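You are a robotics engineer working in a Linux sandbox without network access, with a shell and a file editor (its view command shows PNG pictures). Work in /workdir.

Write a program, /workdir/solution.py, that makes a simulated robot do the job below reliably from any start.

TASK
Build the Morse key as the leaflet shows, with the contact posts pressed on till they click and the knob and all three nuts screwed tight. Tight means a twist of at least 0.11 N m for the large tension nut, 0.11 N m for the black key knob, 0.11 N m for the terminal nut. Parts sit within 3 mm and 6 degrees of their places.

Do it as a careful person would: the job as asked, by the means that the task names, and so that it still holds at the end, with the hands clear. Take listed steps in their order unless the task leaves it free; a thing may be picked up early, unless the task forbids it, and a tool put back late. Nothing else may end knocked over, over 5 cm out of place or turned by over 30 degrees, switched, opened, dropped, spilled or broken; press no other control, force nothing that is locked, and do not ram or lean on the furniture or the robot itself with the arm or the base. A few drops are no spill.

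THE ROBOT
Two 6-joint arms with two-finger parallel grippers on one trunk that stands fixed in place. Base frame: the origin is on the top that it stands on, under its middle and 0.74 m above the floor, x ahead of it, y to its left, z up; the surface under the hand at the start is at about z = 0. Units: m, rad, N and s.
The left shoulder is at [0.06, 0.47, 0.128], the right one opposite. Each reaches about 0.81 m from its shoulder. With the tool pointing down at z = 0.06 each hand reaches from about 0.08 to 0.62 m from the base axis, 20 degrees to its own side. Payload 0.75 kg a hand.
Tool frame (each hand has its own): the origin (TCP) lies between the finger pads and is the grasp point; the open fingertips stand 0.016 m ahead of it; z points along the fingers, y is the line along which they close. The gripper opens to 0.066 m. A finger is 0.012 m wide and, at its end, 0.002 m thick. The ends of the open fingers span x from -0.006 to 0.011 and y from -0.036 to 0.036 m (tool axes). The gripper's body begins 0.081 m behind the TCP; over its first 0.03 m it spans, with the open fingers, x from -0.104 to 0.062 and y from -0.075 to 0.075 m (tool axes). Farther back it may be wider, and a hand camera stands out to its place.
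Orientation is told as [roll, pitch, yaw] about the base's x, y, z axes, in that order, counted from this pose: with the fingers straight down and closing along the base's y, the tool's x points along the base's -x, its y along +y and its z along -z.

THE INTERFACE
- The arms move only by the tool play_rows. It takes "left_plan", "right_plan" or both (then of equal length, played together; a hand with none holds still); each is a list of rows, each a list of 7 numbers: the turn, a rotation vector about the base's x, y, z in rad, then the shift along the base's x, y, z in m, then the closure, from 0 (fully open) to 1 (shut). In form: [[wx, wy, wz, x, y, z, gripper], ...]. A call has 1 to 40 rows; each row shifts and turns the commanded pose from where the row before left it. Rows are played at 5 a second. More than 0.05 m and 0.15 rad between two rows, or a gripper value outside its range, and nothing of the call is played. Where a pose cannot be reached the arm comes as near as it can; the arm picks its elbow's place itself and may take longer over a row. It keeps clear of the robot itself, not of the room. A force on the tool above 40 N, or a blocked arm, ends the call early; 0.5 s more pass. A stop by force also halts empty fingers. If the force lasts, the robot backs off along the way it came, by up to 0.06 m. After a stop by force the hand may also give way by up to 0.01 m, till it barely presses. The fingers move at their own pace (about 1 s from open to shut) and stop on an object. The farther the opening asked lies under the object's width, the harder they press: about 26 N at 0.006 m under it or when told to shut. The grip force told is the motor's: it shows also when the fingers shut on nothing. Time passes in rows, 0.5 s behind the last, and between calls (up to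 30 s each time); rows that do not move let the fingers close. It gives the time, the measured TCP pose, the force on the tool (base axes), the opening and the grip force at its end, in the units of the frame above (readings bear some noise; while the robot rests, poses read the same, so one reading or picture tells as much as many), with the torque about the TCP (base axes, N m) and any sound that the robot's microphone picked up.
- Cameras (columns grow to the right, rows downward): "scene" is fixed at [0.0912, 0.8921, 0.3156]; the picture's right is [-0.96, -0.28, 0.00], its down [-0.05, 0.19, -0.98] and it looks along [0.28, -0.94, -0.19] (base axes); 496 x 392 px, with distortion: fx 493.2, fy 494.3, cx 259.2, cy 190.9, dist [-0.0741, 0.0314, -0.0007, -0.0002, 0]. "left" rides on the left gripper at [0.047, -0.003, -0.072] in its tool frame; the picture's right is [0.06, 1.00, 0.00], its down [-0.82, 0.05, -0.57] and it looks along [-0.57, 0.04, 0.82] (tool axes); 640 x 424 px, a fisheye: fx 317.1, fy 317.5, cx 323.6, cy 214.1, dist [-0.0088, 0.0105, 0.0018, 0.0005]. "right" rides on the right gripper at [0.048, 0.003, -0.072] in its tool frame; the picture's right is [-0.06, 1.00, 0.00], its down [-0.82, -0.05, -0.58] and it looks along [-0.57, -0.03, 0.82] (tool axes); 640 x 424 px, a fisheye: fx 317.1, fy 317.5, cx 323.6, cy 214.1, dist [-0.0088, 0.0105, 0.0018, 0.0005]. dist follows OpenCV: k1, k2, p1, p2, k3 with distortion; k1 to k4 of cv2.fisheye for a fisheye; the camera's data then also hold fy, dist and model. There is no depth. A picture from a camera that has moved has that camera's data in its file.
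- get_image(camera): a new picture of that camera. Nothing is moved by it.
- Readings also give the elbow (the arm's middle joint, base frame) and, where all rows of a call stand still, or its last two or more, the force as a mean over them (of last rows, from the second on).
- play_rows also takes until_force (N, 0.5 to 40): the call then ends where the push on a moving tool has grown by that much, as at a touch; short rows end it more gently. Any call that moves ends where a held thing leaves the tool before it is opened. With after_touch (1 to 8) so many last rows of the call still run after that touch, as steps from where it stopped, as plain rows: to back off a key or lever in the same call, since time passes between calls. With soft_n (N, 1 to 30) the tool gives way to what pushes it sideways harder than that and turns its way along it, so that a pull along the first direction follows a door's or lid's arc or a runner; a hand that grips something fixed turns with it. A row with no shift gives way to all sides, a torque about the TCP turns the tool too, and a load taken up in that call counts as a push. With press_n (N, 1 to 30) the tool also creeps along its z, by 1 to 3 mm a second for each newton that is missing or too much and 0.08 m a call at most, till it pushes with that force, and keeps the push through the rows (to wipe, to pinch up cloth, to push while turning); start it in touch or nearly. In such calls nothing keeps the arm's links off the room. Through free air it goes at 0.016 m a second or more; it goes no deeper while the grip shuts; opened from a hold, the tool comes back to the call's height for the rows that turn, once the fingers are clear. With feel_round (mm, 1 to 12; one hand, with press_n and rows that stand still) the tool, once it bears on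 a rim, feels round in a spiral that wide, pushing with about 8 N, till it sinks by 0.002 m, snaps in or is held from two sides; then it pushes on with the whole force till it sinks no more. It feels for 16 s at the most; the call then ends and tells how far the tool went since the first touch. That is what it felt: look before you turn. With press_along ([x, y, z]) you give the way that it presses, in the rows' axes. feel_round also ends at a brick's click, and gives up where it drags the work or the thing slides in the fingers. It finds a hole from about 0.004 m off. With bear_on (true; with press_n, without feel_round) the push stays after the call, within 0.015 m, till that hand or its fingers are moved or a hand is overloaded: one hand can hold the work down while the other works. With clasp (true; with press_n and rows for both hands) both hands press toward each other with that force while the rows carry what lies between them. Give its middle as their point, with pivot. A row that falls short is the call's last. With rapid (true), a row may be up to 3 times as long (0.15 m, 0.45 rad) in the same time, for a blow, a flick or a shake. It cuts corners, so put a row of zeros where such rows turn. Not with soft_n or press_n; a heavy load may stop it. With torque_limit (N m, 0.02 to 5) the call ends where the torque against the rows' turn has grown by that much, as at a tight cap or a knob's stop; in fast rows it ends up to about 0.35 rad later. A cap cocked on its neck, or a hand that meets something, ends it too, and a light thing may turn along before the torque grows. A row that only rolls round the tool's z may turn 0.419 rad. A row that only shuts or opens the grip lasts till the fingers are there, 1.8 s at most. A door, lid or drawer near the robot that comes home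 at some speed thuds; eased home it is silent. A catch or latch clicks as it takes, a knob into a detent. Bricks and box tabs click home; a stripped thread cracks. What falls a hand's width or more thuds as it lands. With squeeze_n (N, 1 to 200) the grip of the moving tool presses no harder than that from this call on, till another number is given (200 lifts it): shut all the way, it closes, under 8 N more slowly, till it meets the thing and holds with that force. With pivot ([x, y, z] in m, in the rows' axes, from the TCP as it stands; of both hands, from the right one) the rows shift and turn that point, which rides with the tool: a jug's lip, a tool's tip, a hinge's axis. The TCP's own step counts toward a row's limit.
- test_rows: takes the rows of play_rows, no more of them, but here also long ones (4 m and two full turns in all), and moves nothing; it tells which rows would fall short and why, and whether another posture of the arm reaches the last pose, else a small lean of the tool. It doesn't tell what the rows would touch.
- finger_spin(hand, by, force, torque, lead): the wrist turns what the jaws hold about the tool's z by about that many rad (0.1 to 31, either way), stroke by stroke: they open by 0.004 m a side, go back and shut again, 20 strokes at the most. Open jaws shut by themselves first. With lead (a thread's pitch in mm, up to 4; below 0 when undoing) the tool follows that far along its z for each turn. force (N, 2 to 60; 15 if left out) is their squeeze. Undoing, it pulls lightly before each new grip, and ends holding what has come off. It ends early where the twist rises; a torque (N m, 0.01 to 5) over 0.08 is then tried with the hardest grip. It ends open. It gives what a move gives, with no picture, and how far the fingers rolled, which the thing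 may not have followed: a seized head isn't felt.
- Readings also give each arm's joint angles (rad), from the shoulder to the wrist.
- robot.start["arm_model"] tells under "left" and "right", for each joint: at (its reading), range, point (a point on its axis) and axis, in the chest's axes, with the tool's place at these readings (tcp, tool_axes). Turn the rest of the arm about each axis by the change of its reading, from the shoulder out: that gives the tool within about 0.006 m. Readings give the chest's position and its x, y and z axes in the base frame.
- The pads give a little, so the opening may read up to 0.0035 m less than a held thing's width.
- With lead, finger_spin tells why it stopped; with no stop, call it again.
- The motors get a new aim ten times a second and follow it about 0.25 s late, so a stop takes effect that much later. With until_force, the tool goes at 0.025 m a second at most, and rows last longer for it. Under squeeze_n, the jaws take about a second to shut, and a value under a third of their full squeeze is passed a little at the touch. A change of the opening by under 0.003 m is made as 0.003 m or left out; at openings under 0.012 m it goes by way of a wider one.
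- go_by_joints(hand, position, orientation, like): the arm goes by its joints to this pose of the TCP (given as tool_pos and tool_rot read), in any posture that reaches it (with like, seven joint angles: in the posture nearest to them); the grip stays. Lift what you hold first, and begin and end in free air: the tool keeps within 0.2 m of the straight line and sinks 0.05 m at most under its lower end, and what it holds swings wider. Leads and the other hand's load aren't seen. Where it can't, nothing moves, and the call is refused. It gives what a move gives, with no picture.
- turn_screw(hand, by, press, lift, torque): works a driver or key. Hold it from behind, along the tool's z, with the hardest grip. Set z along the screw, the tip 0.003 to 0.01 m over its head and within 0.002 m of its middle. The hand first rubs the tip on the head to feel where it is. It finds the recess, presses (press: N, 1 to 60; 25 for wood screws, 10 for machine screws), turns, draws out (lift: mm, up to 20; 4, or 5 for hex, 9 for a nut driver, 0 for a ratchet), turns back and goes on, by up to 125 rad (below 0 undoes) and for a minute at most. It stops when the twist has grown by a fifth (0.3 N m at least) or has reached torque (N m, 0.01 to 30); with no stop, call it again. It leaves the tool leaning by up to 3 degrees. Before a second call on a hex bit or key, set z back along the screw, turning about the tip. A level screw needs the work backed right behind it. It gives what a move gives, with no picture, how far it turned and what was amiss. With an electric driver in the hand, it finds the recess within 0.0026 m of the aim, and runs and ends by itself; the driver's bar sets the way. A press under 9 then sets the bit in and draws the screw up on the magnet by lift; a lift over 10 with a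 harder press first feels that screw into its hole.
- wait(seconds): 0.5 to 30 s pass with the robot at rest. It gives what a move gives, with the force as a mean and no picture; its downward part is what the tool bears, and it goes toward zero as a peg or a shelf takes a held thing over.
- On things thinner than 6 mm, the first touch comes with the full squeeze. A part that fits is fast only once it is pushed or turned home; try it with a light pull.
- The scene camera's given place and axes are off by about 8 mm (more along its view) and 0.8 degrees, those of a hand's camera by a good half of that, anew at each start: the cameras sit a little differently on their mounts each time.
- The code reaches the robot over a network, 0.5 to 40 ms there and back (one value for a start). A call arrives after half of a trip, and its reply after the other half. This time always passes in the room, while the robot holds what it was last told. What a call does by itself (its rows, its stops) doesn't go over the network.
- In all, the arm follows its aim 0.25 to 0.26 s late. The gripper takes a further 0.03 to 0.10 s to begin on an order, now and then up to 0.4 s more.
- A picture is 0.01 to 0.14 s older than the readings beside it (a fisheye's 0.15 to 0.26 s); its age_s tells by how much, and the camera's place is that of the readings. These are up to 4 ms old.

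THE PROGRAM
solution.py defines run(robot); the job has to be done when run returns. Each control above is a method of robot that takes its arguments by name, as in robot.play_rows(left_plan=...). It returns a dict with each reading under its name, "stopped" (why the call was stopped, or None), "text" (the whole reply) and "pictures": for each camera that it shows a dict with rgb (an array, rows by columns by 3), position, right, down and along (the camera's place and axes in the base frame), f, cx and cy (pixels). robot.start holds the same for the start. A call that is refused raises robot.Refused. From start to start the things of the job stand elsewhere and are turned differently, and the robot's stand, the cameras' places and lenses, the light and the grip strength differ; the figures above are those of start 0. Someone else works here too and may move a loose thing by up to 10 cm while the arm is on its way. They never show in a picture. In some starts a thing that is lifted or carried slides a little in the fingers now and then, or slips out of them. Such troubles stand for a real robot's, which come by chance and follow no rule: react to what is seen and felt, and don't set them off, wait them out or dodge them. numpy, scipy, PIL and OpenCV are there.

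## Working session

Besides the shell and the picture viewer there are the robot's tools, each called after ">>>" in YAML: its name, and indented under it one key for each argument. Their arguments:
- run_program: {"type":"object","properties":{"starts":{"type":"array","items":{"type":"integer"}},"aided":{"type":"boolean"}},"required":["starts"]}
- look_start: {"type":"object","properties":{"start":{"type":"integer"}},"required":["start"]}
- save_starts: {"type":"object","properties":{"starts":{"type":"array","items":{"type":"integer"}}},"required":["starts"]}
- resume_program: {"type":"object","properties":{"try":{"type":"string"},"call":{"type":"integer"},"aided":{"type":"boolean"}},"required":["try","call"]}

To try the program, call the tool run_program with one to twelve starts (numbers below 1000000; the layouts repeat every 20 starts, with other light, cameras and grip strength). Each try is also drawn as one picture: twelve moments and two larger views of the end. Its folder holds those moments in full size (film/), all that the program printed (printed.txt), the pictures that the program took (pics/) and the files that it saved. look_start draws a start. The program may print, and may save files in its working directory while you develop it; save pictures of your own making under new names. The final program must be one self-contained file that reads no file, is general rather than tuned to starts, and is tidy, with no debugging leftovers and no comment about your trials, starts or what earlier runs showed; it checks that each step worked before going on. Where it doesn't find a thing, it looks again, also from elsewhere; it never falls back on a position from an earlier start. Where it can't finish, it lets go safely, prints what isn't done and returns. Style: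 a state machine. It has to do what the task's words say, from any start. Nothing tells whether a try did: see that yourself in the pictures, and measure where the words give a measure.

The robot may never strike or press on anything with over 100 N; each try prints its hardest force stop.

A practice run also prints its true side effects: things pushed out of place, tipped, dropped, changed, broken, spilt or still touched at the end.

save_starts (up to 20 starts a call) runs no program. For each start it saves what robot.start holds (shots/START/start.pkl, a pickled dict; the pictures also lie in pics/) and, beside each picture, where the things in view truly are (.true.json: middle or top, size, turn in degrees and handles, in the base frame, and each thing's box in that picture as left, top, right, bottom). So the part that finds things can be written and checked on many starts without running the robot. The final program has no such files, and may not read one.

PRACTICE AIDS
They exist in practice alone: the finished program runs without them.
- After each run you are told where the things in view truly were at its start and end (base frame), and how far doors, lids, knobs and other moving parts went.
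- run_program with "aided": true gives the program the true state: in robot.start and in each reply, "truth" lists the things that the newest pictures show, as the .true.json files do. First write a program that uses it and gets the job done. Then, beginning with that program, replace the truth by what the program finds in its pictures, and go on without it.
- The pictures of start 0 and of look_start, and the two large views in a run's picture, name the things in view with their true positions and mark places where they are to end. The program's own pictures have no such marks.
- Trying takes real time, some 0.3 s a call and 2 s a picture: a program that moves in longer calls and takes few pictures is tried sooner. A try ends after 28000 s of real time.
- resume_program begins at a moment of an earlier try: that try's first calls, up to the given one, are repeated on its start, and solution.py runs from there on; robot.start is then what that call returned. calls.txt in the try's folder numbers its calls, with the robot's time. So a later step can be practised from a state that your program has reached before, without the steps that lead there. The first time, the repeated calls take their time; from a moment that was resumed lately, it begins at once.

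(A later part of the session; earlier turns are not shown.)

View /workdir/tmp/a.png

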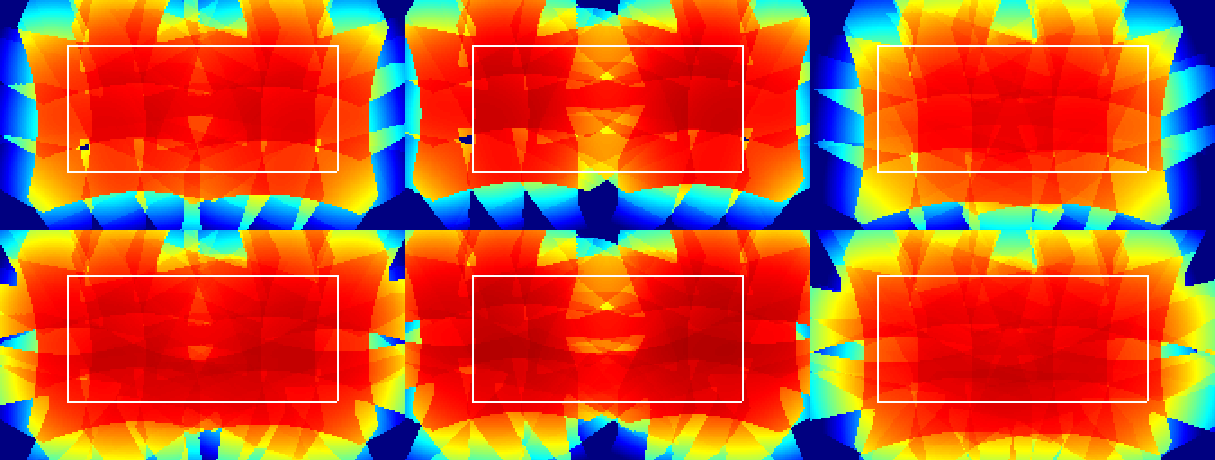

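```bash
cd /workdir; cat src/i_room.py src/j_plan.py src/k_bench.py
```

```text
# --------------------------------------------------------------------------
# Room for the hand: the heights of things, and ways over them
# --------------------------------------------------------------------------

# What to keep clear sideways and upward (mm). Each point of the hand needs one margin and would like the next.
MARGINS = [(1, 0.8), (3, 1.8), (6, 4), (12, 9)]


def grid(xs, ys, zs):
    return np.stack(np.meshgrid(xs, ys, zs), -1).reshape(-1, 3) * MM


def finger_points():
    rows = []
    for back in (0, 3, 7, 12, 18, 25, 33, 42, 52, 62, 72):
        share = back / 72
        xs = np.linspace(-1.8 - 25.5 * share, 8.3 + 15 * share, 3 if back < 10 else 4)
        rows.append(grid(xs, (7 * share, 1.15 + 29.5 * share), 16 - back))
    return np.vstack(rows + [grid((17, 27), (7, 18, 29), (-39, -49))])


FINGER_POINTS = finger_points()
BODY_POINTS = np.vstack([grid((-32, -2, 28), np.linspace(-75, 75, 9), (-76, -110)),
                         grid((45, 67), (-16, 0, 16), (-70, -95)),
                         grid(np.linspace(-110, -50, 5), (-24, -8, 8, 24), -100),
                         grid(-110, (-24, 0, 24), (-125, -150)),
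                         grid((-45, 45), (-45, 0, 45), (-150, -200, -250))])


def hand_points(gap):
    """Points on the hand, and the margin that each needs."""
    side = FINGER_POINTS + Y * gap / 2
    points = np.vstack([side, side * (1, -1, 1), BODY_POINTS])
    return points, np.digitize(-points[:, 2], (-0.006, 0.019))


class Terrain:
    """The heights of things over the table, a millimetre to a cell."""

    CORNER, SIZE = np.array([-0.47, -0.55]), np.array([810, 1100])

    def __init__(self, things, beneath=None):
        self.heights = np.zeros(self.SIZE, np.float32) if beneath is None else beneath.heights.copy()
        for shape, T in things:
            for solid in shape.solids:
                self._add(solid, T)
        self.padded = np.array([np.float16(cv2.dilate(self.heights, np.ones((2 * side + 1,) * 2, np.uint8)) + up * MM)
                                for side, up in MARGINS])

    def _add(self, solid, T):
        cells = np.array(self.cells(apply(T, solid.corners)))
        (i0, j0), (i1, j1) = cells.min(1), cells.max(1) + 1
        x, y = (np.ogrid[i0:i1, j0:j1][k] * MM + self.CORNER[k] + MM / 2 for k in (0, 1))
        top, bottom = np.inf, -np.inf
        for normal, spot in zip(solid.normals @ T[:3, :3].T, apply(T, solid.spots)):
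            slope = normal[2] if abs(normal[2]) > 1e-6 else 1e-6
            level = (normal @ spot - normal[0] * x - normal[1] * y) / slope
            top, bottom = (np.minimum(top, level), bottom) if slope > 0 else (top, np.maximum(bottom, level))
        self.heights[i0:i1, j0:j1] = np.maximum(self.heights[i0:i1, j0:j1], np.where(top >= bottom, top, 0))

    def cells(self, points):
        return tuple(((points[..., k] - self.CORNER[k]) / MM).astype(int).clip(0, self.SIZE[k] - 1) for k in (0, 1))

    def under(self, points):
        return self.heights[self.cells(points)].astype(float)

    def depths(self, poses, points, margins):
        """How deep each point reaches into its margin, for each pose."""
        world = points @ np.swapaxes(poses[:, :3, :3], 1, 2) + poses[:, None, :3, 3]
        return self.padded[(margins,) + self.cells(world)] - world[..., 2]

    def crowding(self, poses, points, margins):
        """A cost for each pose: small where wished margins are missing, large where needed ones are."""
        needed, wished = self.depths(poses, points, margins).max(1), self.depths(poses, points, margins + 1)
        lacking = sum(np.clip(wished[:, margins == k].max(1) / (2 * MM), 0, 1) for k in set(margins))
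        return lacking + (needed > 0) * (15 + needed / MM)

    def unrest(self, kind, T):
        """A penalty for a part that floats or sinks in."""
        points = apply(T, kind.points)
        under = np.array([self.under(points + 1.5 * MM * way) for way in (X, -X, Y, -Y)])
        floating, sunk = (points[:, 2] - under.max(0)).min(), (under.min(0) - points[:, 2]).max()
        return np.clip(25 * (max(floating, sunk) - MM), 0, 0.2)


def travel(hand, goal, terrain, load=np.zeros((0, 3))):
    """Move to a pose by the shortest of a few ways that keeps hand and load clear; tells whether it arrived."""
    def angles(T, height):
        return np.clip(hand.angles(shifted(T, Z * max(0, height - T[2, 3]))), LOWEST_ANGLES - 0.1, HIGHEST_ANGLES + 0.1)

    points = np.vstack([hand_points(max(hand.gap, OPEN * (1 - hand.closure)))[0], load])
    best = (np.inf, None)
    for height in (0, 0.06, 0.085, 0.11, 0.135, 0.17, 0.21):
        risen = angles(hand.tool, height) if height > hand.tool[2, 3] else hand.q
        stops = [hand.q, risen, angles(goal, height), angles(goal, 0)]
        path, cost = [], 0.0
        for a, b in zip(stops, stops[1:]):
            if norm(b - a) < 1e-6:
                continue
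            fine = np.linspace(a, b, int(np.abs(b - a)[:5].sum() / 0.04 + abs(b - a)[5] / 0.2) + 3)
            poses = np.array([hand.calibration.tool(hand, q) for q in fine])
            steps = np.array([step_between(A, B) for A, B in zip(poses, poses[1:])])
            rows = np.r_[0, (np.linalg.norm(steps.reshape(-1, 2, 3), axis=2) / (0.13, 0.036)).max(1).cumsum()]
            evenly = np.linspace(0, rows[-1], math.ceil(rows[-1]) + 1)[1:]
            path += [a + (b - a) * share for share in np.interp(evenly, rows, np.linspace(0, 1, len(rows)))]
            depths = [terrain.depths(poses, points, np.full(len(points), k)).max(1)[1:] > 0 for k in (1, 3)]
            cost += (1 + 2000 * depths[0] + 60 * depths[1]) @ np.diff(rows)
        best = min(best, (cost, path), key=lambda option: option[0])
        if cost < 1.01 * len(path):
            break
    path = best[1]
    if path:
        before = path[-2] if len(path) > 1 else hand.q
        hand.drive(path[:-1] + [0.3 * before + 0.7 * path[-1], path[-1]], rest=2)
    return norm(hand.tool[:3, 3] - goal[:3, 3]) < 0.02
# --------------------------------------------------------------------------
# Planning: how to take a part, and whether it can go straight to its place
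# --------------------------------------------------------------------------

FIT, STAND, LAY = range(3)
ONE_MORE_PASS = 7.0
ROOMY, WIDE, NARROW = 0.016, 0.011, 0.007


def spins(count, axis=2):
    return pose(R=about(axis, np.arange(count) * 2 * math.pi / count))


def hold_at(point, lean, yaw=0.0, depth=3.5):
    """The tool's pose in a part's frame, with the pads round a point of it and the tips so far (mm) past it."""
    return pose(point, tool_axes(yaw, lean)) @ pose(-np.array([1.5 + 1.7 * abs(math.sin(lean)), 0, 16 - depth]) * MM)


def holds(kind):
    """All ways to hold a part, with their leans, widths and costs; a short, stiff one may also be taken by its ends."""
    found = []
    along = [(x * MM, yaw) for x in (-3, -8, 2, -14, 7) for yaw in (0, math.pi)] if kind is LEVER else [(0, 0)]
    for lean in np.r_[np.arange(-180, 180, 6), -3, 3] * DEG:
        for (x, yaw), (rank, height) in itertools.product(along, enumerate(kind.heights)):
            for depth, extra in [(3.5, 0), (1.5, 2)][:1 + int(abs(math.sin(lean)) > 0.5)]:
                cost = 0.6 * rank + extra + (x / 0.01) ** 2 + min(1, (lean / (12 * DEG)) ** 2)
                found.append((hold_at((x, 0, height), lean, yaw, depth), lean, kind.width, cost))
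    if kind in (POST, RED, GREEN, NUT, BUSH, TENSION_NUT):
        for yaw, (depth, extra) in itertools.product((-math.pi / 2, math.pi / 2), [(3.5, 4), (2, 6)]):
            hold = pose(kind.middle, about(1, -math.pi / 2)) @ hold_at(0 * X, 0, yaw, depth)
            found.append((hold, math.pi / 2, kind.height, extra))
    return [np.array(column) for column in zip(*found)]


def same_poses(kind, T):
    """The poses that put a part's shape just where T does."""
    if not kind.round:
        return T @ spins(1 if kind is LEVER else 2)
    if abs(T[2, 2]) < 0.99:
        T = T @ pose(R=about(2, math.atan2(T[2, 1], T[2, 0])))
    poses = T @ spins(36)
    return np.concatenate([poses, poses @ kind.end_for_end]) if kind.two_way else poses


Move = collections.namedtuple("Move", "cost hand part hold width gap goal purpose")
NO_MOVE = Move(np.inf, *[None] * 7)


class Planner:
    """Chooses one pass for a part: onto its seat, or to a free spot, standing or lying, to be taken again."""

    def __init__(self, hands, terrain, kind, seat, rise):
        self.hands, self.terrain, self.kind, self.rise = hands, terrain, kind, rise
        self.holds, self.leans, self.widths, self.hold_costs = holds(kind)
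        self.seat_turns, self.choices = same_poses(kind, np.eye(4))[:36], None
        self.seats = seat @ self.seat_turns
        upright, barred = np.abs(self.leans) <= kind.most_lean + 1e-6, np.full(len(self.seats), np.inf)
        self.seat_costs = {hand: np.array([self.seat_cost(hand, hold) if fit else barred
                                           for hold, fit in zip(self.holds, upright)]) for hand in hands}

    def cost(self, hand, tools, opening, bias=0.0, most=400):
        """What speaks against each tool pose; only the most promising are tried for room."""
        cost = np.where(tools[..., 2, 2] < -0.5, bias + np.square(tools[..., 2, 1] / 0.25), np.inf)
        hopeful = np.isfinite(cost) & (np.abs(tools[..., 2, 1]) < 0.63)
        cost[~hopeful] = np.inf
        cost[hopeful] += hand.strain(tools[hopeful])
        flat = cost.reshape(-1)
        order = np.argsort(flat)[:np.isfinite(flat).sum()]
        flat[order[most:]] = np.inf
        for some in np.array_split(order[:most], 1 + min(most, len(order)) // 400):
            flat[some] += self.terrain.crowding(tools.reshape(-1, 4, 4)[some], *hand_points(opening))
        return cost

    def seat_cost(self, hand, hold):
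        tools = self.seats @ hold
        over_pin = shifted(tools, Z * (self.rise + 0.004))
        # While the plate goes on, the lever has to show between the fingers.
        askew = 25 * (1 + tools[:, :3, 0] @ self.seats[0, :3, 0]) * (self.kind is PLATE)
        return self.cost(hand, tools, self.kind.width + NARROW, hand.strain(over_pin) / 2 + askew)

    def free_spots(self, turns, near):
        """Poses of the part, turned in these ways, on bare stretches of the board; those far from near cost more."""
        places = grid(np.arange(-112, 113, 28), np.arange(-270, 271, 30), 0)
        lowest = (self.kind.shape.corners @ turns[:, 2, :3].T).min(0)
        resting = Z * (BOARD_TOP - lowest)[:, None] - turns[:, :3, :3] @ self.kind.middle * (1, 1, 0)
        poses = shifted(turns, places[:, None] + resting).reshape(-1, 4, 4)
        points = self.kind.points[::3] @ np.swapaxes(poses[:, :3, :3], 1, 2) + poses[:, None, :3, 3]
        bare = (self.terrain.padded[3][self.terrain.cells(points)] < BOARD_TOP + (MARGINS[3][1] + 0.1) * MM).all(1)
        poses = poses[bare & (np.abs(points[..., :2]) < BOARD_HALF - 0.012).all((1, 2))]
        return poses, 4 * (np.linalg.norm(poses[:, :2, 3] - near[:2], axis=1) + np.linalg.norm(poses[:, :2, 3], axis=1))

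    def onward_cost(self, poses, leans, hand_costs):
        """The cost of taking the part again from each of these poses with one of these leans."""
        again = np.array([hold_at(Z * self.kind.heights[0], lean, yaw) for lean, yaw in leans])
        return np.min([self.cost(hand, poses[:, None] @ again, self.kind.width + WIDE, extra, 4000).min(1)
                       for hand, extra in hand_costs.items()], 0)

    def goals(self, near):
        """For standing and for lying: the poses to choose from, and what is still to come from each."""
        kind = self.kind
        fitting = {hand: (costs.min(1) + self.hold_costs).min() for hand, costs in self.seat_costs.items()}
        poses, costs = self.free_spots(spins(1 if kind.round else 12), near)
        upright = [(0, k * math.pi / 4) for k in range(0, 8, 1 if kind.round else 4)]
        costs += ONE_MORE_PASS + self.onward_cost(poses, upright, fitting)
        if kind.round:
            poses, costs = (poses[:, None] @ spins(18)).reshape(-1, 4, 4), np.repeat(costs, 18)
        goals = {STAND: (poses, costs)}
        if kind not in (LEVER, PLATE):
            poses, costs = self.free_spots(spins(12) @ pose(R=about(1, math.pi / 2)), near)
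            standing = {hand: min(cost, min(fitting.values()) + 2) for hand, cost in fitting.items()}
            costs += 2 * ONE_MORE_PASS + 2 + self.onward_cost(poses, [(-38 * DEG, math.pi), (52 * DEG, 0)], standing)
            goals[LAY] = (np.concatenate([poses, poses @ spins(2)[1]]), np.tile(costs, 2))
        return goals

    def fitting(self, move, seat_costs):
        """The move that takes the part, so gripped, to its seat; its goal counts from the seat."""
        return move._replace(cost=move.cost + seat_costs.min(), goal=self.seat_turns[seat_costs.argmin()], purpose=FIT)

    def putting_down(self, move, best):
        """A move that takes the part, so gripped, to a free spot, if it is better than the best so far."""
        self.choices = self.choices or self.goals(move.part[:3, 3])
        for purpose, (poses, onward) in self.choices.items():
            for drop, extra in ((0.5 * MM, 0), (2.5 * MM, 1.5)):
                bias = np.where(move.cost + extra + onward < best.cost, move.cost + extra + onward, np.inf)
                costs = self.cost(move.hand, shifted(poses @ move.hold, Z * drop), move.width + NARROW, bias, 150)
                if len(costs) and costs.min() < best.cost:
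                    goal = shifted(poses[costs.argmin()], Z * drop)
                    best = move._replace(cost=costs.min(), goal=goal, purpose=purpose)
        return best

    def plan(self, T, whim):
        """The best pass for the part at pose T; whim(count) stirs the costs after passes that failed."""
        parts = same_poses(self.kind, T)
        takes, gaps = [], [(WIDE, 0), (NARROW, 1)]
        for hand, width, (gap, extra) in itertools.product(self.hands, np.unique(self.widths), gaps):
            some = np.flatnonzero(self.widths == width)
            bias = self.hold_costs[some] + extra + whim(len(some))
            costs = self.cost(hand, parts[:, None] @ self.holds[some], width + gap, bias, 4000)
            takes += [(Move(cost.min(), hand, parts[cost.argmin()], self.holds[k], width, gap, None, None), k)
                      for k, cost in zip(some, costs.T) if np.isfinite(cost.min())]
        takes.sort(key=lambda take: take[0].cost)
        direct = [self.fitting(move, self.seat_costs[move.hand][k]) for move, k in takes]
        best = min([NO_MOVE] + direct, key=lambda move: move.cost)
        least, tried = min(costs.min() for costs in self.seat_costs.values()) + ONE_MORE_PASS, set()
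        for move, k in takes:
            if move.cost + least < best.cost and (move.hand, k) not in tried:
                tried.add((move.hand, k))
                best = self.putting_down(move, best)
        return best

    def plan_on(self, move, may_fit):
        """The best way on for a part that is in the hand already."""
        move = move._replace(cost=0.0)
        may_fit = may_fit and angle_between(move.hold[:3, 2], -Z) < self.kind.most_lean + 5 * DEG
        return self.putting_down(move, self.fitting(move, self.seat_cost(move.hand, move.hold)) if may_fit else NO_MOVE)


def between_fingers(kind, held):
    """A part's pose in the tool's frame once the shut fingers have centred it and squared it up."""
    grip = apply(inverse(held), PADS) * ((0, 0, 1) if kind.round else (1, 0, 1))
    if not kind.round:
        facing = held[:3, 1] * np.sign(held[1, 1])
    elif abs(held[1, 2]) > 0.7:
        grip, facing = kind.middle, held[:3, 2] * np.sign(held[1, 2])
    else:
        facing = unit(Y - held[:3, 2] * held[1, 2])
    return pose(apply(held, grip) * (1, 0, 1), turn_onto(facing, Y) @ held[:3, :3]) @ pose(-grip)


def upright_tool(hand, point, roll):
    """A pose at a point with the last joint at roll, as nearly upright as the arm's reach allows."""
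    outward = unit((point - apply(hand.calibration.robot(), hand.arm.shoulder)) * (1, 1, 0))
    for lean in np.arange(12) * DEG:
        T = pose(point, tool_axes(math.atan2(outward[1], outward[0]), lean))
        q = hand.angles(T @ pose(-PADS))
        if hand.calibration.true_angles(hand, q)[2] > 0.58:
            break
    return T @ pose(R=about(2, roll - q[5]))


def outlook(hands, terrain, centre, wish, distance, in_use):
    """A hand, and a pose from which its camera sees a point as nearly as may be from the wished direction."""
    turns = np.array([about(2, yaw) @ about(0, side * DEG) @ tool_axes(0, lean * DEG)
                      for yaw in np.arange(18) * math.pi / 9
                      for side in (0, -20, 20) for lean in (-30, -15, 0, 12, 24, 36)])
    tools = pose(centre, turns) @ pose(-Z * distance)
    options = []
    for hand in hands:
        eye = hand.mount[:3, 3] - Z * distance
        sight = Z * distance + np.outer(np.linspace(0.3, 0.9, 12), eye)
        points, margins = hand_points(OPEN)
        cost = (hand.strain(tools) + 6 * (1 - turns @ unit(eye) @ unit(wish)) + np.square(turns[:, 2, 1] / 0.5)
                + terrain.crowding(tools, np.vstack([points, sight]), np.full(len(points) + len(sight), 2))
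                + 0.08 * np.abs(hand.calibration.rough_angles(hand, tools) - hand.q).sum(1))
        options.append((cost.min() + 0.7 * (hand is not in_use), hand, tools[cost.argmin()]))
    return min(options, key=lambda option: option[0])[1:]
# --------------------------------------------------------------------------
# What is known about the things on the table
# --------------------------------------------------------------------------

LEAST_SCORE, SURE_SCORE, SAME_SHARE = 0.3, 0.5, 0.75
LEVER_PLAY = np.array([0.5 * DEG, 0.4 * DEG, 2 * DEG, 0.7 * MM, 0.7 * MM, 0.3 * MM])


class Spot:
    """Something loose on the table, with its best pose and score as each kind of part of its paint."""

    def __init__(self, paint):
        self.paint, self.centre, self.direction = paint, None, 0.0
        self.fits, self.kind, self.inspected = {}, None, False

    @property
    def pose(self):
        return self.fits[self.kind][1]

    def judge(self, views, kinds, terrain, least):
        """Tells whether it may be one of these kinds."""
        fits = {kind: recognise(views, kind, self.centre, self.direction, terrain, self.fits.get(kind, ())[1:])
                for kind in kinds if kind.paint == self.paint}
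        fits = {kind: fit for kind, fit in fits.items() if fit[0] > least}
        if fits:
            self.fits, self.kind = fits, max(fits, key=lambda kind: fits[kind][0])
        return bool(fits)

    def move_to(self, points):
        way = np.linalg.eigh(np.cov(points[:, :2].T))[1][:, 1]
        self.centre, self.direction = points.mean(0), math.atan2(way[1], way[0])

    def settle_as(self, kind):
        """Take the pose found for this kind as the spot's own."""
        T = self.fits[kind][1]
        way = T[:3, 2] if kind.round else T[:3, 0]
        self.kind, self.centre = kind, apply(T, kind.middle)
        if abs(way[2]) < 0.9:
            self.direction = math.atan2(way[1], way[0])

    @classmethod
    def of_part(cls, kind, T):
        spot = cls(kind.paint)
        spot.fits = {kind: (1.0, T)}
        spot.settle_as(kind)
        return spot


class Bench:
    def __init__(self, calibration, hands):
        self.calibration, self.hands = calibration, hands
        self.leaflet, self.lever_play = flat_pose((BOARD_HALF[0] + 0.02, 0, 0)), np.eye(4)
        self.spots, self.fitted, self.clutter = [], [], []
        self.room, self.stray = None, None

    def surroundings(self):
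        shoulders = [self.calibration.robot() @ pose(hand.arm.shoulder * (1, 1, 0)) for hand in self.hands]
        return [(LEAFLET, self.leaflet), (LABEL, np.eye(4))] + [(SHOULDER, T) for T in shoulders]

    def furnish(self):
        still = [(shape, np.eye(4)) for shape in [BOARD, FIXTURES] + self.clutter]
        self.room = Terrain(still + self.surroundings() + [(TRUNK, self.calibration.robot())])

    def seat(self, step):
        return self.calibration.base() @ (self.lever_play if step.with_lever else np.eye(4)) @ step.place

    def mounted(self):
        """The shapes of the fitted parts, with their poses."""
        return [(step.kind.shape, self.seat(step)) for step in self.fitted]

    def ground(self):
        return Terrain([(BASE, self.calibration.base())], self.room)

    def terrain(self, without=None):
        key = [(shape, self.calibration.base()) for shape in (BASE, FITTINGS)] + self.mounted()
        return Terrain(key + [(spot.kind.shape, spot.pose) for spot in self.spots if spot is not without], self.room)

    def study(self, view, screens=()):
        """Measure a picture's camera pose and sort its paints."""
        view.hand.mask_fingers(view)
        register(view, self.mounted() + list(screens))
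        self.paint(view)
        return view

    def paint(self, view):
        white = board_tone(view)
        view.hand.white = view.hand.white if white is None else white
        base = self.calibration.base()
        known = self.surroundings() + [(FITTINGS, base), (MARKINGS, base)] + self.mounted()
        sort_paints(view, view.hand.white, known, base)

    def fit_lever(self, view, screens, T, yaw=0.0):
        """The edges' support and the pose of the fitted lever, expected at T and first tried turned by yaw."""
        kind = LEVER_WITH_PLATE if any(step.kind is PLATE for step in self.fitted) else LEVER
        screens = screens + [(step.kind.shape, self.seat(step)) for step in self.fitted if not step.with_lever]
        found, _, support = fit_part([view], kind, T, LEVER_PLAY, (8, 5, 3), screens, np.r_[Z * yaw, 0, 0, 0])
        return support, found

    def follow_lever(self, view, screens):
        """The fitted lever has some play, so its pose is measured anew."""
        base, place = self.calibration.base(), LEVER_STEP.place
        trials = [self.fit_lever(view, screens, base @ place, yaw * DEG) for yaw in (0, -3, 3)]
        support, found = max(trials, key=lambda trial: trial[0])
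        if support > 0.35:
            self.lever_play = inverse(base) @ found @ inverse(place)

    def lever_aside(self):
        """How far the lever's play has taken its stud to one side."""
        return abs(apply(self.lever_play, np.r_[KEY_STUD, 0] * MM)[1])

    def stud_sunk(self, view, screens):
        """How far the lever's stud is pressed down; without its nut, the lever rocks on the front post."""
        heel, pitches = pose(X * LEVER_HEEL * MM), np.arange(0, 17, 2) * DEG
        rocked = self.seat(LEVER_STEP) @ heel @ pose(R=about(1, -pitches)) @ inverse(heel)
        supports = [self.fit_lever(view, screens, T)[0] for T in rocked]
        return (LEVER_HEEL - LEVER_STUD) * MM * pitches[np.argmax(supports)]

    def on_base(self, points):
        return (np.abs(apply(inverse(self.calibration.base()), points)[..., :2]) < BASE_HALF).all(-1)

    def blobs(self, views, ground):
        """The base's top is searched only while a part has gone astray."""
        return find_blobs(views, ground, lambda points: ~self.on_base(points) | (self.stray is not None))

    def review(self, spot, views, kinds, least):
        """Judge a spot again from close views; tells whether a part is still there."""
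        ground = self.ground()
        near = [points for paint, points in self.blobs(views, ground) if paint == spot.paint and len(points) < 1600
                and np.linalg.norm((points - spot.centre)[:, :2], axis=1).min() < 0.012]
        if near:
            points = min(near, key=lambda points: norm((points.mean(0) - spot.centre)[:2]))
            if norm((points.mean(0) - spot.centre)[:2]) > 0.006 or spot.kind is LEVER:
                spot.move_to(points)
        spot.inspected = bool(near) and spot.judge(views, kinds, ground, least)
        if spot.inspected:
            spot.settle_as(spot.kind)
            self.spots = [other for other in self.spots if other is spot or norm(other.centre - spot.centre) > 0.008]
        return spot.inspected

    def take_stock(self, views, kinds):
        """Find all loose parts of these kinds; large things of a part's paint are kept as clutter."""
        self.spots, self.clutter = [], []
        self.furnish()
        ground = self.ground()
        for paint, points in sorted(self.blobs(views, ground), key=lambda blob: -len(blob[1])):
            spot = Spot(paint)
            spot.move_to(points)
            likely = [self.stray] if self.on_base(spot.centre) else kinds
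            if len(points) > 800:
                outline = cv2.convexHull(np.float32(points[:, :2] / MM))[:, 0]
                if paint != GREY:
                    self.clutter.append(Shape([Solid(np.insert(outline, 2, 0, 1), np.insert(outline, 2, 70, 1), 50)]))
            elif all(likely) and not self.on_lever(spot) and spot.judge(views, likely, ground, LEAST_SCORE):
                self.spots.append(spot)
        self.furnish()

    def add_fitted(self, step, T):
        if step.kind is LEVER:
            self.lever_play = inverse(self.calibration.base()) @ T @ inverse(step.place)
        self.fitted.append(step)
        self.spots, self.stray = [spot for spot in self.spots if not self.on_base(spot.centre)], None

    def on_lever(self, spot):
        """Whether a spot is only the loose lever's axle or stud."""
        steel = grid(LEVER_AXLE, (-12, 12), 5).tolist() + [np.array([LEVER_STUD, 0, 15]) * MM]
        return any(np.linalg.norm((apply(s.pose, steel) - spot.centre)[:, :2], axis=1).min() < 0.009
                   for s in self.spots if s.kind is LEVER)

    def assign(self, kinds):
        """Share the spots out among the parts still wanted; returns the spots of each part or None."""
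        scores = np.array([[spot.fits.get(kind, (LEAST_SCORE,))[0] for spot in self.spots] for kind in kinds])
        found = [None] * len(kinds)
        for k, i in zip(*linear_sum_assignment(scores, maximize=True)):
            if scores[k, i] > LEAST_SCORE:
                found[k] = self.spots[i]
                found[k].settle_as(kinds[k])
        return found
```

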